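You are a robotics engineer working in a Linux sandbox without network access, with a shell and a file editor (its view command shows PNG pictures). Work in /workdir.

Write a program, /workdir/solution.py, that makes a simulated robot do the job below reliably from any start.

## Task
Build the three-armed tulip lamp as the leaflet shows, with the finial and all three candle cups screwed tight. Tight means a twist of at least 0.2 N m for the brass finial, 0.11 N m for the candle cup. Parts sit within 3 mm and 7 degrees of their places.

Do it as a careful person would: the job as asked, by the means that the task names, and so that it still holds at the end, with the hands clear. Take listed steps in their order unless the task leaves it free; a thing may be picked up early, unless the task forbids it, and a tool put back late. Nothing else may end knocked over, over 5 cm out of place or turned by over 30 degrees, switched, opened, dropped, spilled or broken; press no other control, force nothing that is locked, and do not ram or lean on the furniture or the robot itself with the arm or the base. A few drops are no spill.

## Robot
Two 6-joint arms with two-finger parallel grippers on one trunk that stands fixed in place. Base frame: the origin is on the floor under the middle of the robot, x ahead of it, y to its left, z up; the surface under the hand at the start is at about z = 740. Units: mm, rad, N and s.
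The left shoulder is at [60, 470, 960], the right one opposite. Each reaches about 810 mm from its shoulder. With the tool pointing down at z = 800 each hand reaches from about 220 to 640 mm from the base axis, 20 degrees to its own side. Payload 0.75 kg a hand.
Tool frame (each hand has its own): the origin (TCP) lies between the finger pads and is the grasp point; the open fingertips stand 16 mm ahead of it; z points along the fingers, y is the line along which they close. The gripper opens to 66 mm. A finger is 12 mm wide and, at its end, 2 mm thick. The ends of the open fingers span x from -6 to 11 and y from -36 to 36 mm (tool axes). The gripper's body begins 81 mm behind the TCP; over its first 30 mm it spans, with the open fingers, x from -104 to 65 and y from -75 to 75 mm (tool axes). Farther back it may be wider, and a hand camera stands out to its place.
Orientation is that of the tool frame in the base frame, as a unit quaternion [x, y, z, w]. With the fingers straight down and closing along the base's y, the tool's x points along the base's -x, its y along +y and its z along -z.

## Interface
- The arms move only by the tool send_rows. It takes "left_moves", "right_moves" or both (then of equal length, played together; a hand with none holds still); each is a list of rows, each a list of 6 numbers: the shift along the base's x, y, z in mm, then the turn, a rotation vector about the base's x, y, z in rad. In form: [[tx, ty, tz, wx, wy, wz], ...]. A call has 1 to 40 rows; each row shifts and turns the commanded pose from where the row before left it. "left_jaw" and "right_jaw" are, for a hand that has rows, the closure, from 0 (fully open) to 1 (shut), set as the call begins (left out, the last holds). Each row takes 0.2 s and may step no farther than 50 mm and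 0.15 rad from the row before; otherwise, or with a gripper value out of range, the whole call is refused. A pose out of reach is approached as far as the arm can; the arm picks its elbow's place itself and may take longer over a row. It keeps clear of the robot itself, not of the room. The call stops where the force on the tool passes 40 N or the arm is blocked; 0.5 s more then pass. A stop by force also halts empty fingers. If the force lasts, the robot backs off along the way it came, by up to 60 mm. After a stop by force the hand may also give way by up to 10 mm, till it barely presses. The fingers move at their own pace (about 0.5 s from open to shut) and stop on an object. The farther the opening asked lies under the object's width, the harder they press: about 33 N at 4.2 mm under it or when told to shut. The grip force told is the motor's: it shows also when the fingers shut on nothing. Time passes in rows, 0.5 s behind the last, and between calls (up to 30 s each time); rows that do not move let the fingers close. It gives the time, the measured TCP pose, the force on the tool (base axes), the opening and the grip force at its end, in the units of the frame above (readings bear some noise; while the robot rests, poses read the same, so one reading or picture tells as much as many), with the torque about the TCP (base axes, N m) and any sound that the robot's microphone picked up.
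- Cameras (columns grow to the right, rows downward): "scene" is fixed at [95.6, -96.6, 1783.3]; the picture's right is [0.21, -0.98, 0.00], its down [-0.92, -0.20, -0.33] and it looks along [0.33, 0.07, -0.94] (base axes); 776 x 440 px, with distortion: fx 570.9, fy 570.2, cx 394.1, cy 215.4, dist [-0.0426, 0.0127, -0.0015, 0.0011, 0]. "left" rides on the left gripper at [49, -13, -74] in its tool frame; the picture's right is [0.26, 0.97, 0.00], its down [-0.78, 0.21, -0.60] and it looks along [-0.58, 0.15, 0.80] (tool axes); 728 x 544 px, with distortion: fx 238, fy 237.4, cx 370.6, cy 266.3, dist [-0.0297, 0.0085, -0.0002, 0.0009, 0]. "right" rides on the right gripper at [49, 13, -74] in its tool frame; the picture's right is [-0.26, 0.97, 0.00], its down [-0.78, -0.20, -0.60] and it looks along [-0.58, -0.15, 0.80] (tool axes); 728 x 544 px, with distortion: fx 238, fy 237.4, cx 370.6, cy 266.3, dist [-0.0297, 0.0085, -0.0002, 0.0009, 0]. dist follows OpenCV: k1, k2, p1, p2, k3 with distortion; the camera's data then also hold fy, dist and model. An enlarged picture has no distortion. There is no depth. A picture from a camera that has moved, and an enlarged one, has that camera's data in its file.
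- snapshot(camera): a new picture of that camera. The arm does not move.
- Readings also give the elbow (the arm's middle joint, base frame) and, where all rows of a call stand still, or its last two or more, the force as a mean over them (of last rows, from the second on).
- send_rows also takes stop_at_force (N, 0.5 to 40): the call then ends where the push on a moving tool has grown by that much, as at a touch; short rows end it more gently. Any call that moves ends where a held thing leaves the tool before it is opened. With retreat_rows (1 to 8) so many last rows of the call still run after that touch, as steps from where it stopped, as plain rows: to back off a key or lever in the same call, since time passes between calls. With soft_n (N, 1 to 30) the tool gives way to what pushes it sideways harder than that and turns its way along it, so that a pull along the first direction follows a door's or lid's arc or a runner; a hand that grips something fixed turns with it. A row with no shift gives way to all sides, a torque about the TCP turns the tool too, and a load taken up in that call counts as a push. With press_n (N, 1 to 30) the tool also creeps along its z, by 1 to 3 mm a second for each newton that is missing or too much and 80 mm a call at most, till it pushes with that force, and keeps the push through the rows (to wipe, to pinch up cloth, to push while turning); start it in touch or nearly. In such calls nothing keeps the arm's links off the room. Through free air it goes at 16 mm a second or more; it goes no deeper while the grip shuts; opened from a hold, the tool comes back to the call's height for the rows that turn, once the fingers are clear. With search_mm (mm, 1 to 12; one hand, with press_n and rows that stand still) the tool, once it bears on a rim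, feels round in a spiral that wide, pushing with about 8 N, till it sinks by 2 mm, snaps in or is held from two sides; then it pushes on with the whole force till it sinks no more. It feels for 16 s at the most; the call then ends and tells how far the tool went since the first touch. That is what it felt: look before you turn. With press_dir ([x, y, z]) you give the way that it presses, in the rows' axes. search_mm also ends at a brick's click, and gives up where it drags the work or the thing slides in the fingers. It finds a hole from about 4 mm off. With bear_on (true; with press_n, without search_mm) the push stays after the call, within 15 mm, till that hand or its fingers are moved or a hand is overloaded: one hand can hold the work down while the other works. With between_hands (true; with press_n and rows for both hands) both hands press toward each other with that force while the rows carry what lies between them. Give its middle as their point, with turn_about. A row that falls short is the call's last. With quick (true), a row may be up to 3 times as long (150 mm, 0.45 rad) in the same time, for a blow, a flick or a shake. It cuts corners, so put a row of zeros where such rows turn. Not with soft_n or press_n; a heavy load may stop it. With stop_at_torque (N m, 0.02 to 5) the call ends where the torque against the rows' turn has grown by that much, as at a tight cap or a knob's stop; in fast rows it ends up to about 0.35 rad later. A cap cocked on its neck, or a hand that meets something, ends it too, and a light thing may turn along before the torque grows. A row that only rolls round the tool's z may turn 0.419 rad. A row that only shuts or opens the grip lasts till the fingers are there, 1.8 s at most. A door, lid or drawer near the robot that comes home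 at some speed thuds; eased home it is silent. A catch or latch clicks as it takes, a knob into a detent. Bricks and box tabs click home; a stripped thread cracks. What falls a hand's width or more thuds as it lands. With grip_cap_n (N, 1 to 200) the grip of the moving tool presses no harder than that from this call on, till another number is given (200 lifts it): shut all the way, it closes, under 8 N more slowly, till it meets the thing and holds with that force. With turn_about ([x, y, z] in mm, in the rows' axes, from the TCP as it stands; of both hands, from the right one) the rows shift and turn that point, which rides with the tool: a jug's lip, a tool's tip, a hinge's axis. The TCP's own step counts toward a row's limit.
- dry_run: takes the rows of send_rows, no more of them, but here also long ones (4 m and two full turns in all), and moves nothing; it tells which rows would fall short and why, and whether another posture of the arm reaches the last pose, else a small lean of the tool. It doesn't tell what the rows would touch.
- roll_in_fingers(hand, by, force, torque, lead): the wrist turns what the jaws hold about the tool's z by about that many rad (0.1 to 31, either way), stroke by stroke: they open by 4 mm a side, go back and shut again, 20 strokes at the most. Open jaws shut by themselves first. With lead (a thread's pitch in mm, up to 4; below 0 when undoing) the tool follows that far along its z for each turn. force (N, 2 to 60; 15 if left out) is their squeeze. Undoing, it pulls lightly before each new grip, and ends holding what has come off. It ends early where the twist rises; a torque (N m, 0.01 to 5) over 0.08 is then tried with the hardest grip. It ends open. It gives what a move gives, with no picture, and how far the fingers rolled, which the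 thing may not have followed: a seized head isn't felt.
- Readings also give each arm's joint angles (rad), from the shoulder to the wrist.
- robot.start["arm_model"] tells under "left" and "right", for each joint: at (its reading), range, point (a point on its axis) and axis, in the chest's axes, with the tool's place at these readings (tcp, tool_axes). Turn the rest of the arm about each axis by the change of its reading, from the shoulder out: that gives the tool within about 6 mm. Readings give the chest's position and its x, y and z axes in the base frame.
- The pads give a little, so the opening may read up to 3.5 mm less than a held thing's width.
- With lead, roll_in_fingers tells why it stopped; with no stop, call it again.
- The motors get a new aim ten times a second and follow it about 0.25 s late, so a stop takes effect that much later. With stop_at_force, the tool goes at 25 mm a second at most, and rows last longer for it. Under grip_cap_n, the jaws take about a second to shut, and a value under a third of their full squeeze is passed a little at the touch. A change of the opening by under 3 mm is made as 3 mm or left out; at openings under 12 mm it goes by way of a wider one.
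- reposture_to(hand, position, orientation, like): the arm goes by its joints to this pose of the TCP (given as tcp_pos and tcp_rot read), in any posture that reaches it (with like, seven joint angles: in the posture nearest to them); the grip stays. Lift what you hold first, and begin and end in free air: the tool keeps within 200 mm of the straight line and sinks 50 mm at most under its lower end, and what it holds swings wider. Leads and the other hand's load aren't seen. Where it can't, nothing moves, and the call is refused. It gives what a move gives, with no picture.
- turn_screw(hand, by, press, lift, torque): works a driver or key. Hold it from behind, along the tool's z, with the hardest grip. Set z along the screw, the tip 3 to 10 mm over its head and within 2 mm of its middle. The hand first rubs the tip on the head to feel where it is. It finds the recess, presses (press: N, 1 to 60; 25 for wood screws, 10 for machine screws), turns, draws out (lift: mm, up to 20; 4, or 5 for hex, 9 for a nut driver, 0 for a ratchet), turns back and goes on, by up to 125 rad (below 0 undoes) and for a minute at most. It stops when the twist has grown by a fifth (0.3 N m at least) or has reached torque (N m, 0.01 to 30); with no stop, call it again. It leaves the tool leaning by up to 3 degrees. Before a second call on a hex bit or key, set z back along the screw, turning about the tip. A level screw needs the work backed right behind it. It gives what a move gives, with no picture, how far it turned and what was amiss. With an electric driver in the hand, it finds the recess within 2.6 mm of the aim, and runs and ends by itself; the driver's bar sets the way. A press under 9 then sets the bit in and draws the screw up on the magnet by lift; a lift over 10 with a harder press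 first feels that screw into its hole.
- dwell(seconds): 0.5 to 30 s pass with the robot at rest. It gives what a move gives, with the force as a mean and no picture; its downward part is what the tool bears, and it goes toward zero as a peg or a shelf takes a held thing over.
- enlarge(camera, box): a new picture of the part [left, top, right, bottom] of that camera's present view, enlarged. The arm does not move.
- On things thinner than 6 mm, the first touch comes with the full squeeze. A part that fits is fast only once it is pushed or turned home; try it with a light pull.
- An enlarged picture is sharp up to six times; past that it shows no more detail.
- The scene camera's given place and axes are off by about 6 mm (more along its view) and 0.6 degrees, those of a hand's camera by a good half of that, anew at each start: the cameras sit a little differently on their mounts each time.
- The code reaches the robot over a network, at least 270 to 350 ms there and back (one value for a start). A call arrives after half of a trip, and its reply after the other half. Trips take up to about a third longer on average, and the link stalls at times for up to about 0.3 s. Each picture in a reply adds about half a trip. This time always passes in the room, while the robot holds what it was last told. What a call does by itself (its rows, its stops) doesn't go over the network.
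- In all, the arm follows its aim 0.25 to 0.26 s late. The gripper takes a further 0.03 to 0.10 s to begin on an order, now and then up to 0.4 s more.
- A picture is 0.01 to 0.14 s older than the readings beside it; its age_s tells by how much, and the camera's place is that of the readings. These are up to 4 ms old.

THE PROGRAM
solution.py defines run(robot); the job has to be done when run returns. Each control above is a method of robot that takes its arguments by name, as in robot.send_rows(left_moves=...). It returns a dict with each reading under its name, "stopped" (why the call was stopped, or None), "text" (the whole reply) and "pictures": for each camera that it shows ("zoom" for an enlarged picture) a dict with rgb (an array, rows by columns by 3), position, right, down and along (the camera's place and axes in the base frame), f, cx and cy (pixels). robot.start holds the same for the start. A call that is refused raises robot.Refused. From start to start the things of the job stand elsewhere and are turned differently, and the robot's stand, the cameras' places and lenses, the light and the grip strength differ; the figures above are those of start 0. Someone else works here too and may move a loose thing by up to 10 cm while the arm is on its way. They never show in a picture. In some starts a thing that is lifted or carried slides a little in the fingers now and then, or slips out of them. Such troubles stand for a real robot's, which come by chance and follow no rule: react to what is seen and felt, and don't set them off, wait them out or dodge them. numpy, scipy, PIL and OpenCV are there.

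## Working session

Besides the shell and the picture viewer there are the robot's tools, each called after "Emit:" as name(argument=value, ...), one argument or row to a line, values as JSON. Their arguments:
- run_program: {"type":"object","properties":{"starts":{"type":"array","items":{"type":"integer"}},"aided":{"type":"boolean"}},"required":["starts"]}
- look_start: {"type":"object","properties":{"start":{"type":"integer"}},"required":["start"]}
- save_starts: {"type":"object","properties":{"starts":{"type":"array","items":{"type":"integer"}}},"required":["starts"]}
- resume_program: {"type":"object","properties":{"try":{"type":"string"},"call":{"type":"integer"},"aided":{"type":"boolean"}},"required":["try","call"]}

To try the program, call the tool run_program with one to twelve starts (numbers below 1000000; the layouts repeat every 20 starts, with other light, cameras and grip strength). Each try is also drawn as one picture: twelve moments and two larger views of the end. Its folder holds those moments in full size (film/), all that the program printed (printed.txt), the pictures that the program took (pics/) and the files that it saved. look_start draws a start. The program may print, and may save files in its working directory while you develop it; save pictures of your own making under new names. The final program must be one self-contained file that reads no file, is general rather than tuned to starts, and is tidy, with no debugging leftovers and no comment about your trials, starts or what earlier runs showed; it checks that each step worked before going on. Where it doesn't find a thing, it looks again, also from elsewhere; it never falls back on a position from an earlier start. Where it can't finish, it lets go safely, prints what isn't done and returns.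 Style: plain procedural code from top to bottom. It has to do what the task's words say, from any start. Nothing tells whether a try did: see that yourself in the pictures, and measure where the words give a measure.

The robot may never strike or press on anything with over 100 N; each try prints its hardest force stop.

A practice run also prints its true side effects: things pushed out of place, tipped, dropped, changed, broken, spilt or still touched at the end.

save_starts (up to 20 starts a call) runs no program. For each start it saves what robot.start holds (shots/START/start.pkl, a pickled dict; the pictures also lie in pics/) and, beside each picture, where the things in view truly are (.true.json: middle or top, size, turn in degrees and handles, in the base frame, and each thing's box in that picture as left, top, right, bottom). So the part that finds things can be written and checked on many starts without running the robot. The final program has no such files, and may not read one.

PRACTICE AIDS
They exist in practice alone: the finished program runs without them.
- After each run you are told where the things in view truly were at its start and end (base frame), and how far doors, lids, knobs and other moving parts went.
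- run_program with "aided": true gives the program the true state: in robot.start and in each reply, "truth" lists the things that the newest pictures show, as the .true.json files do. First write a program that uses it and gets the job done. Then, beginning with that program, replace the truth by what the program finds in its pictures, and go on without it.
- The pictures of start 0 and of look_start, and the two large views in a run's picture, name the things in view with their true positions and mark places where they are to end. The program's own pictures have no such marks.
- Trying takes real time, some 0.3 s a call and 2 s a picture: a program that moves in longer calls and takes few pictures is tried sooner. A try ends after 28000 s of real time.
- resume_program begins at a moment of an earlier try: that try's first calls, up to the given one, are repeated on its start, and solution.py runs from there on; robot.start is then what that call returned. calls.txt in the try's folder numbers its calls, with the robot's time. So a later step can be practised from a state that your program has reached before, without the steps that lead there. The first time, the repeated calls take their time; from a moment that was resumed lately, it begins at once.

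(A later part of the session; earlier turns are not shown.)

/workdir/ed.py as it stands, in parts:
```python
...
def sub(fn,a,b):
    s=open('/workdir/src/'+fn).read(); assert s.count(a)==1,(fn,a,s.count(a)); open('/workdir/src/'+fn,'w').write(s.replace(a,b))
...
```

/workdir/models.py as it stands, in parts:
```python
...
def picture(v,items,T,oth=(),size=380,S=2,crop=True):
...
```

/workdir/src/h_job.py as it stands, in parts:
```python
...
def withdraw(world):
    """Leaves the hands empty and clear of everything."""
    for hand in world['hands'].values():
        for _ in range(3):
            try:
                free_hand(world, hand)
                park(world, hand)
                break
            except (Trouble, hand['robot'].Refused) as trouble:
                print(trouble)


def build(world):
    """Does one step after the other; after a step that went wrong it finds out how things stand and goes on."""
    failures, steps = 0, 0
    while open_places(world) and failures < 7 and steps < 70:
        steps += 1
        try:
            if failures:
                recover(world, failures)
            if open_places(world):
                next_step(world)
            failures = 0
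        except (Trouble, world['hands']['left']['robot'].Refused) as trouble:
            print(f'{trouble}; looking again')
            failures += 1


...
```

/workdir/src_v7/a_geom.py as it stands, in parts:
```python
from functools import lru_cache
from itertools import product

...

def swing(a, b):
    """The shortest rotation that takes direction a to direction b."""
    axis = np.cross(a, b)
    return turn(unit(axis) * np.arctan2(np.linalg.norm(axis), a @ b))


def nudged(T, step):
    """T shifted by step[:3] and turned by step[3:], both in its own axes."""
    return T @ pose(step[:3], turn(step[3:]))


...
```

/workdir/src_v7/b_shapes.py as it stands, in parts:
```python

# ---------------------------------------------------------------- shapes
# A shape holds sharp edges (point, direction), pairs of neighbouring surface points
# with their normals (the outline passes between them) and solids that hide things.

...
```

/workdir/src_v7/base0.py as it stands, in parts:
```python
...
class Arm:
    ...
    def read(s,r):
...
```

```bash
cd /workdir && cat src/f_see.py; cat build.sh
```

```text
# ---------------------------------------------------------------- keeping track of the things
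# One Kalman filter holds the errors of both arms and the poses of all things, so that every
# picture places what it shows and calibrates the arm that took it. A thing is 'loose' on the
# table, 'built' into the lamp, or 'held'; the pose of a held thing is given in the tool's frame.
# A part that is taken out of its rack leaves a thing in the state 'rack' behind.

ARM_SPREAD = np.array([0.012, 0.015, 0.015, 0.05, 0.06, 0.07, 15, 15, 15, 0.8, 0.8, 0.8, 0.003, 0.003, 0.003])
PLATFORM = ((-200, -620, 700), (170, 620, 826))
WORK_AREA = np.array([(184, -760), (760, 520)])


def new_world(robot):
    hands = {side: new_hand(robot, side, slice(15 * i, 15 * i + 15)) for i, side in enumerate(('left', 'right'))}
    doubt = np.diag(np.tile(ARM_SPREAD, 2) ** 2)
    for hand in hands.values():
        G = np.zeros((3, 30))
        G[:, hand['slot']] = error_steps(hand)[:3]
        doubt -= doubt @ G.T @ np.linalg.solve(G @ doubt @ G.T + 6 ** 2 * np.eye(3), G @ doubt)
    return dict(hands=hands, doubt=doubt, things=[], leaflet=[], site=None, turn='right', shifts=0)


def error_steps(hand):
    """How each of the arm's errors moves its tool."""
    T, J = forward(hand, hand['q'] + hand['error'][:6])
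    return np.hstack([J, np.eye(6)[:, :3], both(T)])


def camera_pose(hand, tool=None):
    return (tool_pose(hand) if tool is None else tool) @ hand['mount']


def things_of(world, state, kind=None):
    return [thing for thing in world['things'] if thing['state'] == state and kind in (None, thing['kind'])]


def known(world, thing):
    return any(thing is other for other in world['things'])


def standing(world):
    return things_of(world, 'loose') + things_of(world, 'built')


def fallen(T):
    return lean_of(T) > 0.4


def in_rack(thing):
    return thing['kind'] in RACKS and not fallen(thing['pose']) and abs(thing['pose'][2, 3] - RACKS[thing['kind']][0]) < 3.5


def cloud_of(thing):
    return carry(thing['pose'], PARTS[thing['kind']]['cloud'])


def middle_of(thing):
    return carry(thing['pose'], PARTS[thing['kind']]['middle'])


def enter(world, kind, state, T, spread, base=None):
    """Adds a thing that is known to within spread, either by itself or on a base that it moves with."""
    doubt, n = world['doubt'], len(world['doubt'])
    G = np.zeros((6, n))
    if base is not None:
        G[:, base['slot']] = lever(base['pose'][:3, 3], T[:3, 3])
    world['doubt'] = np.block([[doubt, doubt @ G.T], [G @ doubt, G @ doubt @ G.T + np.diag(np.square(spread))]])
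    thing = dict(kind=kind, state=state, pose=T, slot=slice(n, n + 6))
    world['things'].append(thing)
    return thing


def forget(world, thing):
    world['things'] = [other for other in world['things'] if other is not thing]
    gone = thing['slot']
    world['doubt'] = np.delete(np.delete(world['doubt'], gone, 0), gone, 1)
    for other in world['things']:
        if other['slot'].start > gone.start:
            other['slot'] = slice(other['slot'].start - 6, other['slot'].stop - 6)


def loosen(world, things, spread, about):
    """These things may have shifted and turned together about a point, by about spread."""
    G = np.zeros((len(world['doubt']), 6))
    for thing in things:
        G[thing['slot']] = lever(about, thing['pose'][:3, 3])
    world['doubt'] = world['doubt'] + G @ np.diag(np.square(spread)) @ G.T


def racks(world, kind=None):
    """The corners of the racks' blocks, each with the pose that it stands in."""
    stands = things_of(world, 'rack', kind) + [thing for thing in things_of(world, 'loose', kind) if in_rack(thing)]
    return [(P, thing['pose']) for thing in stands for P in RACKS[thing['kind']][1]]


def scenery(world, hand, tool=None, without=None):
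    """Everything that may hide a thing from this hand's camera, in that camera's frame."""
    back, to_tool = inv(camera_pose(hand, tool)), inv(hand['mount'])
    items = finger_items(hand['width'], to_tool)
    items += [(hull(P), 'wood', back @ T) for P, T in racks(world) + [(corners(*PLATFORM), pose())]]
    placed = [(thing, back @ thing['pose']) for thing in standing(world)]
    if hand['held']:
        placed.append((hand['held'], to_tool @ hand['held']['pose']))
    return items + [(s, m, T) for thing, T in placed if thing is not without for s, m, _ in PARTS[thing['kind']]['items']]


def photograph(world, hand, points=None, margin=10.0):
    """A new view: the whole picture, or enlarged around these points of the room."""
    robot, side = hand['robot'], hand['side']
    if points is None:
        picture = robot.snapshot(camera=side)['pictures'][side]
    else:
        lens, C = hand['lens'], carry(inv(camera_pose(hand)), points)
        uv = np.clip(project(lens, C), 0, lens['size'])
        scale = lens['f'] / max(np.median(C[:, 2]), 40)
        part_of = np.clip(((np.ptp(uv, axis=0) + 2 * margin * scale) / lens['size']).max(), max(0.2, scale / 7), 0.9)
        size = np.rint(part_of * lens['size'])
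        corner = np.clip(np.rint((uv.min(0) + uv.max(0) - size) / 2), 0, lens['size'] - size)
        picture = robot.enlarge(camera=side, box=[int(v) for v in np.r_[corner, corner + size]])['pictures']['zoom']
    view = view_of(picture, hand['gains'])
    hand['q'] = inverse(hand, view['told'] @ inv(hand['told_mount']), hand['q'])[0]
    keep = np.exp(-np.linalg.norm((hand['q'] - hand['seen_at']) * (1, 1, 1, 0.5, 0.5, 0.3)))
    hand['seen_at'] = hand['q']
    rest = slice(hand['slot'].start + 9, hand['slot'].stop)
    hand['error'][9:] *= keep
    world['doubt'][rest] *= keep
    world['doubt'][:, rest] *= keep
    world['doubt'][rest, rest] += (1 - keep ** 2) * np.diag(ARM_SPREAD[9:] ** 2)
    return view


def find_mount(hand, views):
    """The camera's true place on the gripper, from where it sees the fingers."""
    told, doubt = inv(hand['told_mount']), np.diag(np.square([3, 3, 4.5, 0.007, 0.007, 0.007]))
    results = [refine(view, finger_items(hand['width']), told, (), told, doubt, (16, 12, 8, 6, 4, 2, 1.3, 1)) for view in views]
    hand['mount'] = inv(max(results, key=lambda result: result['share'])['pose'])


def find_leaflet(view, camera):
    """Points on the leaflet, a white board that leans back from its lower edge on the table; none if it is not seen."""
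    X = np.stack(np.meshgrid(np.arange(440, 800, 4.0), np.arange(-400, 560, 4.0), TABLE), -1)[:, :, 0]
    uv = project(view, carry(inv(camera), X))
    white = ((sample(likeness(view, 'wax'), uv) > 0.6) & in_picture(view, uv)).astype(np.uint8)
    board = cv2.morphologyEx(cv2.morphologyEx(white, cv2.MORPH_CLOSE, np.ones((3, 3))), cv2.MORPH_OPEN, np.ones((9, 3)))
    table = sample(is_table(view['image']).astype(np.float32), uv)
    edge = X[:, 4:-1][(board[:, 5:] > board[:, 4:-1]) & (table[:, :-5] + table[:, 2:-3] > 0.5)]
    best = (25, None, None)
    for frame in (upright(*at, yaw) for at in edge for yaw in deg(np.arange(-20, 21))):
        P = carry(inv(frame), edge)
        on_line = P[abs(P[:, 0]) < 4, 1]
        if len(on_line) > best[0]:
            best = len(on_line), frame, on_line
    _, frame, on_line = best
    if frame is None:
        return []
    ends = np.percentile(on_line, [3, 97])
    P = box_cloud((-8, min(ends[0], ends[1] - 430), 0), (-8, max(ends[1], ends[0] + 430), 300), 14)
    return [carry(frame, P + np.outer(P[:, 2], (0.38, 0, 0)))]


def fit_noise(view, T, part):
    """What a fit of a part at the pose T is off by even in a perfect picture."""
    at = carry(T, part['middle'])
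    along, distance = unit(at) @ T[:3, :3], np.linalg.norm(at)
    pixel = distance / view['f']
    blur = 0.06 + 0.3 * pixel
    noise = np.diag(np.square([blur] * 3 + [0.005 + 0.7 * blur / part['radius']] * 3))
    noise[:3, :3] += np.outer(along, along) * (distance * (0.002 + (0.02 + 0.9 * pixel) / part['radius'])) ** 2
    return lever(part['middle'], np.zeros(3)) @ noise @ lever(part['middle'], np.zeros(3)).T


def match(world, hand, view, thing):
    """Fits a thing near where it is expected in the view."""
    part, T = PARTS[thing['kind']], thing['pose']
    expected = inv(hand['mount'] if thing['state'] == 'held' else camera_pose(hand)) @ T
    G = np.zeros((6, len(world['doubt'])))
    G[:, thing['slot']] = np.eye(6)
    if thing['state'] != 'held':
        G[:, hand['slot']] = -lever(tool_pose(hand)[:3, 3], T[:3, 3]) @ error_steps(hand)
    G = both(T).T @ G
    doubt = G @ world['doubt'] @ G.T + fit_noise(view, expected, part)
    result = best_fit(view, part['items'], part['middle'], expected, doubt, scenery(world, hand, without=thing))
    return dict(result, G=G, doubt=doubt)


def learn(world, result):
    hold = np.linalg.inv(result['doubt'])
    spread = world['doubt'] @ result['G'].T
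    change = spread @ hold @ result['step']
    world['doubt'] -= spread @ (hold - hold @ np.linalg.solve(result['information'] + hold, hold)) @ spread.T
    world['doubt'] = (world['doubt'] + world['doubt'].T) / 2
    for hand in world['hands'].values():
        hand['error'] += change[hand['slot']]
    for thing in world['things']:
        thing['pose'] = moved(thing['pose'], change[thing['slot']])


def observe(world, hand, view, thing, least=0.4):
    """Looks for a thing where it is expected and learns from it; tells whether it is there."""
    result = match(world, hand, view, thing)
    found = result['count'] >= 30 and result['share'] >= least and result['surprise'] < 6
    if found:
        learn(world, result)
    return found


def observe_moved(world, hand, view, thing, along, spread, about, least=0.35):
    """Like observe, for a thing that has most likely stayed put but may have moved by spread, along with others."""
    before, still = world['doubt'], match(world, hand, view, thing)
    loosen(world, along, spread, about)
    result = match(world, hand, view, thing)
    if result['share'] < still['share'] + 0.03 + 0.03 * result['surprise'] and still['surprise'] < 3.5:
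        world['doubt'], result = before, still
    if result['count'] < 30 or result['share'] < least or result['surprise'] > 6:
        world['doubt'] = before
        return False
    learn(world, result)
    return True


def visible(world, hand, view, thing, tool=None):
    """The share of a thing's outline that is neither hidden nor outside the picture."""
    items, T = PARTS[thing['kind']]['items'], inv(camera_pose(hand, tool)) @ thing['pose']
    if carry(T, PARTS[thing['kind']]['middle'])[2] < 40:
        return 0.0
    seen = sum(len(X) for _, X, _, _ in drawn(view, items, T, scenery(world, hand, tool, thing)))
    return seen and seen / sum(len(X) for _, X, _, _ in drawn(dict(view, f=1.0, centre=view['size'] / 2), items, T))


def review(world, hand, view):
    """Checks the things nearby against a whole picture, and forgets loose ones that an enlarged one doesn't show either."""
    eye = camera_pose(hand)[:3, 3]
    for thing in sorted(standing(world), key=lambda thing: np.linalg.norm(middle_of(thing) - eye)):
        if np.linalg.norm(middle_of(thing) - eye) < 380 and visible(world, hand, view, thing) > 0.7:
            if not observe(world, hand, view, thing, 0.3) and thing['state'] == 'loose':
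                if not observe(world, hand, photograph(world, hand, cloud_of(thing), 20), thing, 0.33):
                    forget(world, thing)


def missing(world, kind):
    return PARTS[kind]['count'] - sum(thing['kind'] == kind and thing['state'] != 'rack' for thing in world['things'])


def resting(kind, R=np.eye(3)):
    """The pose of a part that rests on the table, turned by R, with its middle over the origin."""
    part = PARTS[kind]
    return pose(np.r_[-(R @ part['middle'])[:2], TABLE - (part['cloud'] @ R[2]).min()], R)


def loose_spread(kind, T, propped=False):
    """How well the pose T of a loose part is known from a rough guess; a propped part rests on something else."""
    rise, lean = (7, 0.16) if propped else (1.5, 0.05) if fallen(T) else (0.5, 0.02) if kind in RACKS else (0.1, 0.002)
    return 20, 20, rise, lean, lean, 0.2 if fallen(T) or PARTS[kind]['period'] else 0.001


def on_table(point):
    return (point[:2] > WORK_AREA[0]).all() and (point[:2] < WORK_AREA[1]).all()


def guesses(world, hand, view, kind, stance, way):
    """Poses of a part that rests in this stance near where a line of sight points, each after its score."""
    part, camera, others = PARTS[kind], camera_pose(hand), scenery(world, hand)
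    way, centre = camera[:3, :3] @ way, carry(stance, part['middle'])
    distance = (centre[2] - camera[2, 3]) / min(way[2], -0.01)
    at = camera[:3, 3] + distance * way
    if way[2] > -0.55 or distance > 420 or not on_table(at):
        return []
    radius = np.linalg.norm((carry(stance, part['cloud']) - centre)[:, :2], axis=1).max()
    out = []
    for yaw in np.arange(0, (part['period'] or 0.1) if abs(stance[2, 2]) > 0.99 else 2 * np.pi, deg(15)):
        T = inv(camera) @ upright(*at, yaw) @ pose(-centre) @ stance
        for score, T in slide(view, part['items'], T, others, (12 + radius) * view['f'] / distance):
            middle = carry(camera @ T, part['middle']) - camera[:3, 3]
            middle = camera[:3, 3] + middle * (at[2] - camera[2, 3]) / middle[2]
            out.append((score, kind, upright(*middle, yaw) @ pose(-centre) @ stance))
    return [guess for guess in sorted(out, key=lambda guess: -guess[0])[:2] if guess[0] > 0.4 and vacant(world, *guess[1:])]


def stances(world, kind):
    """The ways in which a loose part may rest; once the work has begun, it may also have fallen over."""
    usual = pose((0, 0, RACKS[kind][0])) if kind in RACKS else resting(kind)
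    return [usual] + [resting(kind, R) for R in PARTS[kind]['falls'] if world['site']]


def confirm(world, hand, view, candidates):
    """Tries candidates against an enlarged picture. The best is a new thing, which it gives, if it fits well and is in plain view."""
    plausible, props = [], [False, True] if world['site'] else [False]
    for _, kind, T in candidates:
        thing = enter(world, kind, 'loose', T, loose_spread(kind, T, props[-1]))
        result = match(world, hand, view, thing)
        if result['share'] > 0.3:
            middle = middle_of(thing)
            plausible.append(dict(kind=kind, pose=upright(*middle, T[2, :3] @ result['step'][3:]) @ pose(-middle) @ T,
                                  plain=visible(world, hand, view, thing) > 0.6))
        forget(world, thing)
    if not any(guess['plain'] for guess in plausible):
        return None
    close, best = photograph(world, hand, np.vstack([cloud_of(guess) for guess in plausible]), 20), (0.43, dict(plain=False), None, None)
    for guess, propped in product(plausible, props):
        kind, T = guess['kind'], guess['pose']
        thing = enter(world, kind, 'loose', T, loose_spread(kind, T, propped))
        result = match(world, hand, close, thing)
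        forget(world, thing)
        score, at = result['share'] - 0.04 * fallen(T) - 0.07 * propped - 0.08 * (kind == 'candle'), camera_pose(hand) @ result['pose']
        if result['surprise'] < 5 and result['count'] >= 60 and score > best[0] and vacant(world, kind, at):
            best = score, guess, propped, result
    _, guess, propped, result = best
    if not guess['plain']:
        return None
    thing = enter(world, guess['kind'], 'loose', guess['pose'], loose_spread(guess['kind'], guess['pose'], propped))
    learn(world, result)
    return thing


def search(world, hand, view, kinds):
    """Looks in a whole picture for missing parts, wherever their colour shows and no known thing explains it."""
    for material in dict.fromkeys(PARTS[kind]['material'] for kind in kinds if missing(world, kind)):
        like = cv2.GaussianBlur(likeness(view, material), (0, 0), 4)
        seeds = np.argwhere((like == ndimage.maximum_filter(like, 25)) & (like > 0.4))
        mass = cv2.GaussianBlur(like, (0, 0), 15)
        used, tried = [], []
        for seed in seeds[np.argsort(-mass[tuple(seeds.T)])]:
            way = unit(ray(view, seed[::-1]))
            if any(np.linalg.norm(seed - other) < 14 for other in used):
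                continue
            used.append(seed)
            known_items = [item for item in scenery(world, hand) if not world['site'] or item[1] in (material, 'black')]
            if blocked(np.zeros((1, 3)), way[None], solids_of(known_items), 5, 600, 0)[0]:
                continue
            candidates = [guess for kind in kinds if PARTS[kind]['material'] == material and missing(world, kind)
                          for stance in stances(world, kind) for guess in guesses(world, hand, view, kind, stance, way)]
            candidates = [(score, kind, T) for score, kind, T in sorted(candidates, key=lambda guess: -guess[0])[:6 if world['site'] else 3]
                          if not any(kind == k and np.linalg.norm(difference(T, at) * SCALE / (1, 1, 1, 1, 1, 4)) < 8 for _, k, at in tried)]
            tried += candidates
            confirm(world, hand, view, candidates)


def vacant(world, kind, T):
    """Whether there is room for a part at the pose T among the known things. One of another colour may lie under it,
    and so may the skirt of the foot. What is white at or behind the leaflet is the leaflet."""
    middle = carry(T, PARTS[kind]['middle'])
    if kind == 'candle' and any(((abs(P[:, 1] - middle[1]) < 25) & (P[:, 0] < middle[0] - 6)).any() for P in world['leaflet']):
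        return False
    for thing in standing(world):
        if thing['pose'][2, 3] < TABLE + 60 and (PARTS[thing['kind']]['material'] == PARTS[kind]['material'] or not world['site']):
            apart = np.linalg.norm((middle_of(thing) - middle)[:2])
            on_skirt = thing['state'] == 'built' and kind == 'arm' and apart > 35
            if apart < 22 or np.linalg.norm(cloud_of(thing) - middle, axis=1).min() < 14 and not on_skirt:
                return False
    return on_table(middle)
#!/bin/bash
# usage: build.sh [final]
cd /workdir/src
cat a_geom.py b_shapes.py c_fit.py d_parts.py e_arm.py f_see.py g_plan.py h_job.py > ../solution.py
if [ "$1" != final ]; then cat z_dev.py $1 >> ../solution.py; fi
cd .. && python3 -c "import solution" && rm -rf __pycache__ && wc -l solution.py
```

```bash
cd /workdir && cat > e_tmp.py <<'EOF'
from ed import *
sub('a_geom.py', "from functools import lru_cache\n", '''"""Builds the three-armed tulip lamp.

The hands' cameras find the parts by fitting their outlines to the pictures, and each such fit also corrects the
arm that took the picture. The foot is slid to where both hands reach it. Then bead, hub, finial, arms, drip pans,
candle cups, candles and shades are fitted in the leaflet's order, each under a close look before and after.
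The finial and the cups are run down their threads stroke by stroke and tightened by the twist felt in the wrist.
"""
from functools import lru_cache
''')
sub('b_shapes.py', "\n# ---------------------------------------------------------------- shapes", "\n\n# ---------------------------------------------------------------- shapes")
sub('h_job.py', "except (Trouble, hand['robot'].Refused) as trouble:", "except (Trouble, ValueError, hand['robot'].Refused) as trouble:")
sub('h_job.py', "except (Trouble, world['hands']['left']['robot'].Refused) as trouble:", "except (Trouble, ValueError, world['hands']['left']['robot'].Refused) as trouble:")
EOF
python3 e_tmp.py && ./build.sh final && python3 -m pyflakes solution.py 2>&1 | head; python3 - <<'EOF'
import ast,re,collections
src=open('/workdir/solution.py').read(); t=ast.parse(src)
names=[n.name for n in t.body if isinstance(n,(ast.FunctionDef,ast.ClassDef))]+[x.id for n in t.body if isinstance(n,ast.Assign) for x in n.targets if isinstance(x,ast.Name)]
use=collections.Counter(n.id for n in ast.walk(t) if isinstance(n,ast.Name) and isinstance(n.ctx,ast.Load))
print('unused',[n for n in names if not use[n]]); print('dups',[n for n,c in collections.Counter(names).items() if c>1])
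for f in ast.walk(t):
    if isinstance(f,ast.FunctionDef):
        loads={n.id for n in ast.walk(f) if isinstance(n,ast.Name) and isinstance(n.ctx,ast.Load)}
        st={n.id for n in ast.walk(f) if isinstance(n,ast.Name) and isinstance(n.ctx,ast.Store)}|{a.arg for a in f.args.args}
        u=[s for s in st-loads if s!='_']
        if u: print(f.name,u)
print('longest',max(map(len,src.splitlines())), sum(len(l)>140 for l in src.splitlines()))
for i in [i for n in t.body if isinstance(n,(ast.Import,ast.ImportFrom)) for i in n.names]:
    if not use[i.asname or i.name]: print('import',i.name)
EOF
./build.sh; rm -rf src_v8; cp -r src src_v8
```

```text
2197 solution.py
python3.13: No module named pyflakes
unused ['swing', 'run']
dups []
longest 154 13
2337 solution.py
```

```bash
cd /workdir && grep -n "swing" src/z_dev.py src/x[679].py; python3 - <<'EOF'
s=open('/workdir/src/a_geom.py').read()
a=s.index('def swing'); b=s.index('def nudged')
open('/workdir/src/a_geom.py','w').write(s[:a]+s[b:])
EOF
./build.sh; rm -rf src_v8; cp -r src src_v8; df -h /workdir | tail -1; du -sh runs
```

```text
2331 solution.py
/dev/vda        252G   11G   71G  13% /
9.0G	runs
```

Emit:
run_program(
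  starts=[50,51,52,53,54,55,56,57,58,59],
)

```text
start 50: the program ran to its end; ended at 3237 s after 1586 calls; force stops 0; side effects: none; picture: runs/040_start50/film.png
truly, at the start (base frame, mm): lamp foot middle [382.0, -139.0, 806.0], turned -118.0 degrees; turquoise bead middle [316.0, -281.0, 754.0], turned -65.0 degrees; lamp hub middle [251.0, -440.0, 756.0], turned -84.0 degrees; lamp arm middle [260.0, 115.0, 782.0], turned -90.0 degrees; drip pan middle [452.0, -5.0, 746.0], turned -90.0 degrees; short candle middle [530.0, 190.0, 780.0], turned -90.0 degrees; tulip shade middle [545.0, -278.0, 790.0], turned -61.0 degrees; lamp arm middle [315.0, 115.0, 782.0], turned -90.0 degrees; drip pan middle [468.0, 86.0, 746.0], turned -71.0 degrees; short candle middle [530.0, 130.0, 780.0], turned -90.0 degrees; tulip shade middle [606.0, -416.0, 790.0], turned -76.0 degrees; lamp arm middle [370.0, 115.0, 782.0], turned -90.0 degrees; drip pan middle [350.0, 217.0, 746.0], turned -97.0 degrees; short candle middle [530.0, 70.0, 780.0], turned -90.0 degrees; tulip shade middle [528.0, -500.0, 790.0], turned -88.0 degrees; brass finial middle [292.0, -547.0, 764.0], turned -107.0 degrees
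truly, at the end (base frame, mm): lamp foot middle [275.0, -45.0, 806.0], turned -109.0 degrees; turquoise bead middle [275.0, -45.0, 814.0], turned -39.0 degrees; lamp hub middle [281.0, -44.0, 844.0], turned -83.0 degrees; lamp arm middle [253.0, -99.0, 854.0], turned -113.0 degrees; drip pan middle [239.0, -133.0, 874.0], turned -55.0 degrees; short candle middle [218.0, 33.0, 922.0], turned -21.0 degrees; tulip shade middle [372.0, -33.0, 937.0], turned -37.0 degrees; lamp arm middle [335.0, -37.0, 854.0], turned 7.0 degrees; drip pan middle [370.0, -33.0, 874.0], turned -109.0 degrees; short candle middle [372.0, -33.0, 922.0], turned -140.0 degrees; tulip shade middle [218.0, 33.0, 937.0], turned -7.0 degrees; lamp arm middle [240.0, 3.0, 854.0], turned 127.0 degrees; drip pan middle [218.0, 32.0, 874.0], turned -71.0 degrees; short candle middle [238.0, -134.0, 922.0], turned -157.0 degrees; tulip shade middle [239.0, -134.0, 937.0], turned -35.0 degrees; brass finial middle [275.0, -45.0, 884.0], turned 154.0 degrees
missing {} t 211.5 calls 109 cpu 74
the finial is no longer where it was; looking again
missing {} t 3236.4 calls 1586 cpu 355
The lamp is built.

start 51: the program ran to its end; ended at 2910 s after 1434 calls; force stops 0; side effects: none; picture: runs/040_start51/film.png
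truly, at the start (base frame, mm): lamp foot middle [373.0, -105.0, 806.0], turned -83.0 degrees; turquoise bead middle [213.0, -245.0, 754.0], turned -71.0 degrees; lamp hub middle [236.0, -377.0, 756.0], turned -116.0 degrees; lamp arm middle [210.0, 165.0, 782.0], turned -90.0 degrees; drip pan middle [448.0, 27.0, 746.0], turned -121.0 degrees; short candle middle [480.0, 240.0, 780.0], turned -90.0 degrees; tulip shade middle [502.0, -212.0, 790.0], turned -85.0 degrees; lamp arm middle [265.0, 165.0, 782.0], turned -90.0 degrees; drip pan middle [402.0, 113.0, 746.0], turned -86.0 degrees; short candle middle [480.0, 180.0, 780.0], turned -90.0 degrees; tulip shade middle [453.0, -323.0, 790.0], turned -54.0 degrees; lamp arm middle [320.0, 165.0, 782.0], turned -90.0 degrees; drip pan middle [363.0, 293.0, 746.0], turned -90.0 degrees; short candle middle [480.0, 120.0, 780.0], turned -90.0 degrees; tulip shade middle [508.0, -422.0, 790.0], turned -126.0 degrees; brass finial middle [304.0, -518.0, 764.0], turned -83.0 degrees
truly, at the end (base frame, mm): lamp foot middle [269.0, -38.0, 806.0], turned -72.0 degrees; turquoise bead middle [270.0, -38.0, 814.0], turned 164.0 degrees; lamp hub middle [266.0, -33.0, 844.0], turned 39.0 degrees; lamp arm middle [233.0, 9.0, 854.0], turned 129.0 degrees; drip pan middle [236.0, -127.0, 874.0], turned -127.0 degrees; short candle middle [210.0, 37.0, 922.0], turned -111.0 degrees; tulip shade middle [366.0, -23.0, 937.0], turned -60.0 degrees; lamp arm middle [248.0, -93.0, 854.0], turned -111.0 degrees; drip pan middle [364.0, -24.0, 874.0], turned -120.0 degrees; short candle middle [365.0, -23.0, 922.0], turned 85.0 degrees; tulip shade middle [235.0, -128.0, 937.0], turned -128.0 degrees; lamp arm middle [328.0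, -29.0, 854.0], turned 9.0 degrees; drip pan middle [211.0, 37.0, 874.0], turned -68.0 degrees; short candle middle [234.0, -128.0, 922.0], turned -171.0 degrees; tulip shade middle [209.0, 38.0, 937.0], turned -57.0 degrees; brass finial middle [269.0, -38.0, 884.0], turned 100.0 degrees
missing {} t 131.5 calls 64 cpu 34
the shade is no longer where it was; looking again
missing {} t 2910.1 calls 1434 cpu 242
The lamp is built.

start 52: the program ran to its end; ended at 2863 s after 1446 calls; force stops 0; side effects: none; picture: runs/040_start52/film.png
truly, at the start (base frame, mm): lamp foot middle [368.0, -105.0, 806.0], turned -111.0 degrees; turquoise bead middle [256.0, -315.0, 754.0], turned -78.0 degrees; lamp hub middle [258.0, -397.0, 756.0], turned -112.0 degrees; lamp arm middle [210.0, 165.0, 782.0], turned -90.0 degrees; drip pan middle [305.0, 37.0, 746.0], turned -66.0 degrees; short candle middle [480.0, 240.0, 780.0], turned -90.0 degrees; tulip shade middle [561.0, -254.0, 790.0], turned -118.0 degrees; lamp arm middle [265.0, 165.0, 782.0], turned -90.0 degrees; drip pan middle [413.0, 154.0, 746.0], turned -118.0 degrees; short candle middle [480.0, 180.0, 780.0], turned -90.0 degrees; tulip shade middle [498.0, -381.0, 790.0], turned -97.0 degrees; lamp arm middle [320.0, 165.0, 782.0], turned -90.0 degrees; drip pan middle [333.0, 279.0, 746.0], turned -116.0 degrees; short candle middle [480.0, 120.0, 780.0], turned -90.0 degrees; tulip shade middle [484.0, -513.0, 790.0], turned -114.0 degrees; brass finial middle [242.0, -488.0, 764.0], turned -88.0 degrees
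truly, at the end (base frame, mm): lamp foot middle [274.0, -42.0, 806.0], turned -106.0 degrees; turquoise bead middle [274.0, -42.0, 814.0], turned -66.0 degrees; lamp hub middle [280.0, -40.0, 844.0], turned -80.0 degrees; lamp arm middle [236.0, 4.0, 854.0], turned 130.0 degrees; drip pan middle [368.0, -24.0, 874.0], turned 162.0 degrees; short candle middle [212.0, 32.0, 922.0], turned -76.0 degrees; tulip shade middle [369.0, -24.0, 937.0], turned -77.0 degrees; lamp arm middle [255.0, -97.0, 854.0], turned -109.0 degrees; drip pan middle [243.0, -131.0, 874.0], turned 144.0 degrees; short candle middle [370.0, -24.0, 922.0], turned -138.0 degrees; tulip shade middle [212.0, 33.0, 937.0], turned -39.0 degrees; lamp arm middle [333.0, -31.0, 854.0], turned 10.0 degrees; drip pan middle [212.0, 31.0, 874.0], turned -91.0 degrees; short candle middle [242.0, -133.0, 922.0], turned -157.0 degrees; tulip shade middle [243.0, -132.0, 937.0], turned -57.0 degrees; brass finial middle [274.0, -42.0, 884.0], turned 96.0 degrees
missing {} t 124.0 calls 55 cpu 30
missing {} t 2862.4 calls 1446 cpu 182
The lamp is built.

start 53: the program ran to its end; ended at 2761 s after 1390 calls; force stops 0; side effects: none; picture: runs/040_start53/film.png
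truly, at the start (base frame, mm): lamp foot middle [413.0, -98.0, 806.0], turned -85.0 degrees; turquoise bead middle [339.0, -270.0, 754.0], turned -57.0 degrees; lamp hub middle [292.0, -422.0, 756.0], turned -96.0 degrees; lamp arm middle [260.0, 115.0, 782.0], turned -90.0 degrees; drip pan middle [467.0, 37.0, 746.0], turned -88.0 degrees; short candle middle [530.0, 190.0, 780.0], turned -90.0 degrees; tulip shade middle [457.0, -242.0, 790.0], turned -77.0 degrees; lamp arm middle [315.0, 115.0, 782.0], turned -90.0 degrees; drip pan middle [438.0, 111.0, 746.0], turned -93.0 degrees; short candle middle [530.0, 130.0, 780.0], turned -90.0 degrees; tulip shade middle [610.0, -326.0, 790.0], turned -114.0 degrees; lamp arm middle [370.0, 115.0, 782.0], turned -90.0 degrees; drip pan middle [441.0, 220.0, 746.0], turned -91.0 degrees; short candle middle [530.0, 70.0, 780.0], turned -90.0 degrees; tulip shade middle [597.0, -501.0, 790.0], turned -123.0 degrees; brass finial middle [224.0, -412.0, 764.0], turned -57.0 degrees
truly, at the end (base frame, mm): lamp foot middle [260.0, -36.0, 806.0], turned -93.0 degrees; turquoise bead middle [260.0, -35.0, 814.0], turned 47.0 degrees; lamp hub middle [266.0, -35.0, 844.0], turned -82.0 degrees; lamp arm middle [238.0, -90.0, 854.0], turned -112.0 degrees; drip pan middle [224.0, -123.0, 874.0], turned -143.0 degrees; short candle middle [202.0, 41.0, 922.0], turned -99.0 degrees; tulip shade middle [357.0, -23.0, 937.0], turned -55.0 degrees; lamp arm middle [319.0, -28.0, 854.0], turned 8.0 degrees; drip pan middle [356.0, -24.0, 874.0], turned -114.0 degrees; tulip shade middle [202.0, 41.0, 937.0], turned -47.0 degrees; lamp arm middle [225.0, 12.0, 854.0], turned 127.0 degrees; drip pan middle [203.0, 41.0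, 874.0], turned 173.0 degrees; short candle middle [224.0, -125.0, 922.0], turned 171.0 degrees; tulip shade middle [224.0, -124.0, 937.0], turned -58.0 degrees; brass finial middle [260.0, -36.0, 884.0], turned 140.0 degrees; candle cup middle [356.0, -23.0, 890.0], turned -126.0 degrees
missing {} t 165.1 calls 80 cpu 53
the fingers have not closed on the bead; looking again
missing {} t 2761.2 calls 1390 cpu 204
The lamp is built.

start 54: the program ran to its end; ended at 3156 s after 1537 calls; force stops 0; side effects: none; picture: runs/040_start54/film.png
truly, at the start (base frame, mm): lamp foot middle [442.0, -123.0, 806.0], turned -63.0 degrees; turquoise bead middle [311.0, -342.0, 754.0], turned -81.0 degrees; lamp hub middle [295.0, -430.0, 756.0], turned -77.0 degrees; lamp arm middle [260.0, 115.0, 782.0], turned -90.0 degrees; drip pan middle [459.0, 41.0, 746.0], turned -76.0 degrees; short candle middle [530.0, 190.0, 780.0], turned -90.0 degrees; tulip shade middle [541.0, -295.0, 790.0], turned -55.0 degrees; lamp arm middle [315.0, 115.0, 782.0], turned -90.0 degrees; drip pan middle [470.0, 141.0, 746.0], turned -104.0 degrees; short candle middle [530.0, 130.0, 780.0], turned -90.0 degrees; tulip shade middle [534.0, -404.0, 790.0], turned -56.0 degrees; lamp arm middle [370.0, 115.0, 782.0], turned -90.0 degrees; drip pan middle [405.0, 266.0, 746.0], turned -119.0 degrees; short candle middle [530.0, 70.0, 780.0], turned -90.0 degrees; tulip shade middle [530.0, -502.0, 790.0], turned -98.0 degrees; brass finial middle [262.0, -521.0, 764.0], turned -108.0 degrees
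truly, at the end (base frame, mm): lamp foot middle [267.0, -40.0, 806.0], turned -68.0 degrees; turquoise bead middle [268.0, -40.0, 814.0], turned -132.0 degrees; lamp hub middle [273.0, -39.0, 844.0], turned -86.0 degrees; lamp arm middle [242.0, -93.0, 854.0], turned -116.0 degrees; drip pan middle [227.0, -126.0, 874.0], turned -116.0 degrees; short candle middle [213.0, 40.0, 922.0], turned -128.0 degrees; tulip shade middle [364.0, -32.0, 937.0], turned -2.0 degrees; lamp arm middle [327.0, -35.0, 854.0], turned 4.0 degrees; drip pan middle [363.0, -33.0, 874.0], turned -142.0 degrees; short candle middle [364.0, -33.0, 922.0], turned -142.0 degrees; tulip shade middle [214.0, 40.0, 937.0], turned 86.0 degrees; lamp arm middle [234.0, 9.0, 854.0], turned 124.0 degrees; drip pan middle [214.0, 39.0, 874.0], turned -114.0 degrees; short candle middle [226.0, -127.0, 922.0], turned -175.0 degrees; tulip shade middle [226.0, -127.0, 937.0], turned -157.0 degrees; brass finial middle [267.0, -40.0, 884.0], turned 75.0 degrees
missing {} t 145.8 calls 65 cpu 34
the fingers have not closed on the shade; looking again
missing {} t 3155.8 calls 1537 cpu 213
The lamp is built.

start 55: the program ran to its end; ended at 2974 s after 1438 calls; force stops 0; side effects: none; picture: runs/040_start55/film.png
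truly, at the start (base frame, mm): lamp foot middle [432.0, -69.0, 806.0], turned -68.0 degrees; turquoise bead middle [334.0, -276.0, 754.0], turned -97.0 degrees; lamp hub middle [235.0, -387.0, 756.0], turned -85.0 degrees; lamp arm middle [260.0, 165.0, 782.0], turned -90.0 degrees; drip pan middle [424.0, 107.0, 746.0], turned -88.0 degrees; short candle middle [530.0, 240.0, 780.0], turned -90.0 degrees; tulip shade middle [626.0, -245.0, 790.0], turned -114.0 degrees; lamp arm middle [315.0, 165.0, 782.0], turned -90.0 degrees; drip pan middle [435.0, 183.0, 746.0], turned -103.0 degrees; short candle middle [530.0, 180.0, 780.0], turned -90.0 degrees; tulip shade middle [479.0, -310.0, 790.0], turned -112.0 degrees; lamp arm middle [370.0, 165.0, 782.0], turned -90.0 degrees; drip pan middle [488.0, 302.0, 746.0], turned -71.0 degrees; short candle middle [530.0, 120.0, 780.0], turned -90.0 degrees; tulip shade middle [536.0, -452.0, 790.0], turned -89.0 degrees; brass finial middle [280.0, -464.0, 764.0], turned -57.0 degrees
truly, at the end (base frame, mm): lamp foot middle [266.0, -34.0, 806.0], turned -93.0 degrees; turquoise bead middle [266.0, -33.0, 814.0], turned -131.0 degrees; lamp hub middle [272.0, -32.0, 844.0], turned -81.0 degrees; lamp arm middle [246.0, -89.0, 854.0], turned -111.0 degrees; drip pan middle [233.0, -122.0, 874.0], turned 99.0 degrees; short candle middle [205.0, 41.0, 922.0], turned -5.0 degrees; tulip shade middle [205.0, 42.0, 937.0], turned -72.0 degrees; lamp arm middle [325.0, -24.0, 854.0], turned 9.0 degrees; drip pan middle [361.0, -17.0, 874.0], turned -120.0 degrees; short candle middle [362.0, -17.0, 922.0], turned -110.0 degrees; tulip shade middle [362.0, -17.0, 937.0], turned -72.0 degrees; lamp arm middle [229.0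, 12.0, 854.0], turned 129.0 degrees; drip pan middle [207.0, 40.0, 874.0], turned -56.0 degrees; short candle middle [233.0, -124.0, 922.0], turned -169.0 degrees; tulip shade middle [232.0, -124.0, 937.0], turned -33.0 degrees; brass finial middle [266.0, -34.0, 884.0], turned 111.0 degrees
missing {} t 236.8 calls 126 cpu 79
missing {} t 2974.0 calls 1438 cpu 224
The lamp is built.

start 56: the program ran to its end; ended at 2738 s after 1371 calls; force stops 0; side effects: none; picture: runs/040_start56/film.png
truly, at the start (base frame, mm): lamp foot middle [434.0, -94.0, 806.0], turned -122.0 degrees; turquoise bead middle [329.0, -321.0, 754.0], turned -95.0 degrees; lamp hub middle [240.0, -394.0, 756.0], turned -104.0 degrees; lamp arm middle [260.0, 165.0, 782.0], turned -90.0 degrees; drip pan middle [449.0, 80.0, 746.0], turned -110.0 degrees; short candle middle [530.0, 240.0, 780.0], turned -90.0 degrees; tulip shade middle [537.0, -277.0, 790.0], turned -94.0 degrees; lamp arm middle [315.0, 165.0, 782.0], turned -90.0 degrees; drip pan middle [458.0, 189.0, 746.0], turned -68.0 degrees; short candle middle [530.0, 180.0, 780.0], turned -90.0 degrees; tulip shade middle [621.0, -374.0, 790.0], turned -77.0 degrees; lamp arm middle [370.0, 165.0, 782.0], turned -90.0 degrees; drip pan middle [383.0, 316.0, 746.0], turned -118.0 degrees; short candle middle [530.0, 120.0, 780.0], turned -90.0 degrees; tulip shade middle [499.0, -481.0, 790.0], turned -70.0 degrees; brass finial middle [302.0, -486.0, 764.0], turned -111.0 degrees
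truly, at the end (base frame, mm): lamp foot middle [266.0, -33.0, 806.0], turned -129.0 degrees; turquoise bead middle [265.0, -34.0, 814.0], turned -6.0 degrees; lamp hub middle [271.0, -32.0, 844.0], turned -82.0 degrees; lamp arm middle [243.0, -88.0, 854.0], turned -112.0 degrees; drip pan middle [229.0, -121.0, 874.0], turned -165.0 degrees; short candle middle [206.0, 43.0, 922.0], turned -125.0 degrees; tulip shade middle [361.0, -20.0, 937.0], turned -54.0 degrees; lamp arm middle [324.0, -25.0, 854.0], turned 8.0 degrees; drip pan middle [360.0, -19.0, 874.0], turned -110.0 degrees; short candle middle [361.0, -19.0, 922.0], turned -141.0 degrees; tulip shade middle [205.0, 43.0, 937.0], turned -27.0 degrees; lamp arm middle [229.0, 14.0, 854.0], turned 128.0 degrees; drip pan middle [206.0, 42.0, 874.0], turned -155.0 degrees; short candle middle [229.0, -123.0, 922.0], turned -173.0 degrees; tulip shade middle [229.0, -122.0, 937.0], turned -21.0 degrees; brass finial middle [266.0, -33.0, 884.0], turned 30.0 degrees
missing {} t 132.6 calls 65 cpu 35
the cup has slipped out of the fingers; looking again
missing {} t 2738.2 calls 1371 cpu 192
The lamp is built.

start 57: the program ran to its end; ended at 2923 s after 1458 calls; force stops 0; side effects: none; picture: runs/040_start57/film.png
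truly, at the start (base frame, mm): lamp foot middle [429.0, -45.0, 806.0], turned -74.0 degrees; turquoise bead middle [403.0, -214.0, 754.0], turned -62.0 degrees; lamp hub middle [331.0, -361.0, 756.0], turned -89.0 degrees; lamp arm middle [260.0, 165.0, 782.0], turned -90.0 degrees; drip pan middle [468.0, 101.0, 746.0], turned -81.0 degrees; short candle middle [530.0, 240.0, 780.0], turned -90.0 degrees; tulip shade middle [525.0, -215.0, 790.0], turned -109.0 degrees; lamp arm middle [315.0, 165.0, 782.0], turned -90.0 degrees; drip pan middle [469.0, 183.0, 746.0], turned -94.0 degrees; short candle middle [530.0, 180.0, 780.0], turned -90.0 degrees; tulip shade middle [493.0, -345.0, 790.0], turned -95.0 degrees; lamp arm middle [370.0, 165.0, 782.0], turned -90.0 degrees; drip pan middle [492.0, 317.0, 746.0], turned -55.0 degrees; short candle middle [530.0, 120.0, 780.0], turned -90.0 degrees; tulip shade middle [584.0, -354.0, 790.0], turned -78.0 degrees; brass finial middle [228.0, -395.0, 764.0], turned -70.0 degrees
truly, at the end (base frame, mm): lamp foot middle [275.0, -40.0, 806.0], turned -76.0 degrees; turquoise bead middle [275.0, -40.0, 814.0], turned -4.0 degrees; lamp hub middle [274.0, -45.0, 844.0], turned 162.0 degrees; lamp arm middle [258.0, -96.0, 854.0], turned -108.0 degrees; drip pan middle [246.0, -131.0, 874.0], turned 154.0 degrees; short candle middle [211.0, 31.0, 922.0], turned -79.0 degrees; tulip shade middle [371.0, -19.0, 937.0], turned -82.0 degrees; lamp arm middle [334.0, -27.0, 854.0], turned 12.0 degrees; drip pan middle [369.0, -20.0, 874.0], turned -129.0 degrees; short candle middle [370.0, -19.0, 922.0], turned -79.0 degrees; tulip shade middle [211.0, 33.0, 937.0], turned -38.0 degrees; lamp arm middle [236.0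, 4.0, 854.0], turned 132.0 degrees; drip pan middle [211.0, 30.0, 874.0], turned -20.0 degrees; short candle middle [247.0, -132.0, 922.0], turned -171.0 degrees; tulip shade middle [247.0, -132.0, 937.0], turned -41.0 degrees; brass finial middle [275.0, -40.0, 884.0], turned 102.0 degrees
missing {} t 189.1 calls 105 cpu 45
the foot has slipped out of the fingers; looking again
the fingers have not closed on the bead; looking again
missing {} t 2923.0 calls 1458 cpu 206
The lamp is built.

start 58: the program ran to its end; ended at 1374 s after 640 calls; force stops 0; side effects: laleh pan0 is still touched; picture: runs/040_start58/film.png
truly, at the start (base frame, mm): lamp foot middle [438.0, -73.0, 806.0], turned -114.0 degrees; turquoise bead middle [232.0, -253.0, 754.0], turned -67.0 degrees; lamp hub middle [316.0, -390.0, 756.0], turned -110.0 degrees; lamp arm middle [260.0, 165.0, 782.0], turned -90.0 degrees; drip pan middle [434.0, 70.0, 746.0], turned -99.0 degrees; short candle middle [530.0, 240.0, 780.0], turned -90.0 degrees; tulip shade middle [506.0, -253.0, 790.0], turned -70.0 degrees; lamp arm middle [315.0, 165.0, 782.0], turned -90.0 degrees; drip pan middle [462.0, 188.0, 746.0], turned -106.0 degrees; short candle middle [530.0, 180.0, 780.0], turned -90.0 degrees; tulip shade middle [566.0, -355.0, 790.0], turned -83.0 degrees; lamp arm middle [370.0, 165.0, 782.0], turned -90.0 degrees; drip pan middle [427.0, 272.0, 746.0], turned -70.0 degrees; short candle middle [530.0, 120.0, 780.0], turned -90.0 degrees; tulip shade middle [548.0, -485.0, 790.0], turned -57.0 degrees; brass finial middle [217.0, -373.0, 764.0], turned -92.0 degrees
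truly, at the end (base frame, mm): lamp foot middle [276.0, -46.0, 806.0], turned -136.0 degrees; turquoise bead middle [276.0, -47.0, 814.0], turned 142.0 degrees; lamp hub middle [272.0, -42.0, 844.0], turned 41.0 degrees; lamp arm middle [257.0, -103.0, 854.0], turned -109.0 degrees; drip pan middle [386.0, 85.0, 764.0], turned 59.0 degrees; short candle middle [530.0, 240.0, 780.0], turned -90.0 degrees; tulip shade middle [506.0, -253.0, 790.0], turned -70.0 degrees; lamp arm middle [334.0, -36.0, 854.0], turned 11.0 degrees; drip pan middle [462.0, 188.0, 746.0], turned -106.0 degrees; short candle middle [530.0, 180.0, 780.0], turned -90.0 degrees; tulip shade middle [566.0, -355.0, 790.0], turned -83.0 degrees; lamp arm middle [237.0, -2.0, 854.0], turned 131.0 degrees; drip pan middle [427.0, 272.0, 746.0], turned -70.0 degrees; short candle middle [530.0, 120.0, 780.0], turned -90.0 degrees; tulip shade middle [548.0, -485.0, 790.0], turned -57.0 degrees; brass finial middle [276.0, -46.0, 884.0], turned 77.0 degrees
missing {} t 228.7 calls 82 cpu 55
the fingers have not closed on the pan; looking again
the left hand finds no clear way to [ 239. -126.  925.]; looking again
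the left hand finds no clear way to [381.  95. 804.]; looking again
the left hand finds no clear way to [381.  95. 804.]; looking again
the left hand finds no clear way to [381.  95. 804.]; looking again
the left hand finds no clear way to [381.  95. 804.]; looking again
the pan does not come to rest; looking again
the pan does not come to rest
the pan does not come to rest
the pan does not come to rest
missing {} t 1374.2 calls 640 cpu 149
Not done: pan, pan, pan, cup, cup, cup, candle, candle, candle, shade, shade, shade

start 59: the program ran to its end; ended at 2890 s after 1411 calls; force stops 0; side effects: none; picture: runs/040_start59/film.png
truly, at the start (base frame, mm): lamp foot middle [394.0, -140.0, 806.0], turned -69.0 degrees; turquoise bead middle [324.0, -330.0, 754.0], turned -99.0 degrees; lamp hub middle [232.0, -415.0, 756.0], turned -88.0 degrees; lamp arm middle [260.0, 115.0, 782.0], turned -90.0 degrees; drip pan middle [443.0, 13.0, 746.0], turned -53.0 degrees; short candle middle [530.0, 190.0, 780.0], turned -90.0 degrees; tulip shade middle [594.0, -235.0, 790.0], turned -100.0 degrees; lamp arm middle [315.0, 115.0, 782.0], turned -90.0 degrees; drip pan middle [471.0, 142.0, 746.0], turned -106.0 degrees; short candle middle [530.0, 130.0, 780.0], turned -90.0 degrees; tulip shade middle [475.0, -405.0, 790.0], turned -63.0 degrees; lamp arm middle [370.0, 115.0, 782.0], turned -90.0 degrees; drip pan middle [447.0, 262.0, 746.0], turned -64.0 degrees; short candle middle [530.0, 70.0, 780.0], turned -90.0 degrees; tulip shade middle [557.0, -547.0, 790.0], turned -98.0 degrees; brass finial middle [342.0, -432.0, 764.0], turned -75.0 degrees
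truly, at the end (base frame, mm): lamp foot middle [267.0, -35.0, 806.0], turned -64.0 degrees; turquoise bead middle [267.0, -34.0, 814.0], turned -72.0 degrees; lamp hub middle [273.0, -33.0, 844.0], turned -78.0 degrees; lamp arm middle [249.0, -91.0, 854.0], turned -108.0 degrees; drip pan middle [238.0, -125.0, 874.0], turned -30.0 degrees; short candle middle [203.0, 38.0, 922.0], turned -114.0 degrees; tulip shade middle [362.0, -14.0, 937.0], turned -75.0 degrees; lamp arm middle [325.0, -22.0, 854.0], turned 12.0 degrees; drip pan middle [360.0, -14.0, 874.0], turned -134.0 degrees; short candle middle [362.0, -14.0, 922.0], turned -93.0 degrees; tulip shade middle [202.0, 37.0, 937.0], turned 10.0 degrees; lamp arm middle [228.0, 10.0, 854.0], turned 132.0 degrees; drip pan middle [204.0, 36.0, 874.0], turned -131.0 degrees; short candle middle [237.0, -126.0, 922.0], turned -169.0 degrees; tulip shade middle [237.0, -126.0, 937.0], turned -20.0 degrees; brass finial middle [267.0, -35.0, 884.0], turned 124.0 degrees
missing {} t 117.4 calls 53 cpu 22
the cup has slipped out of the fingers; looking again
missing {} t 2890.3 calls 1411 cpu 192
The lamp is built.
```

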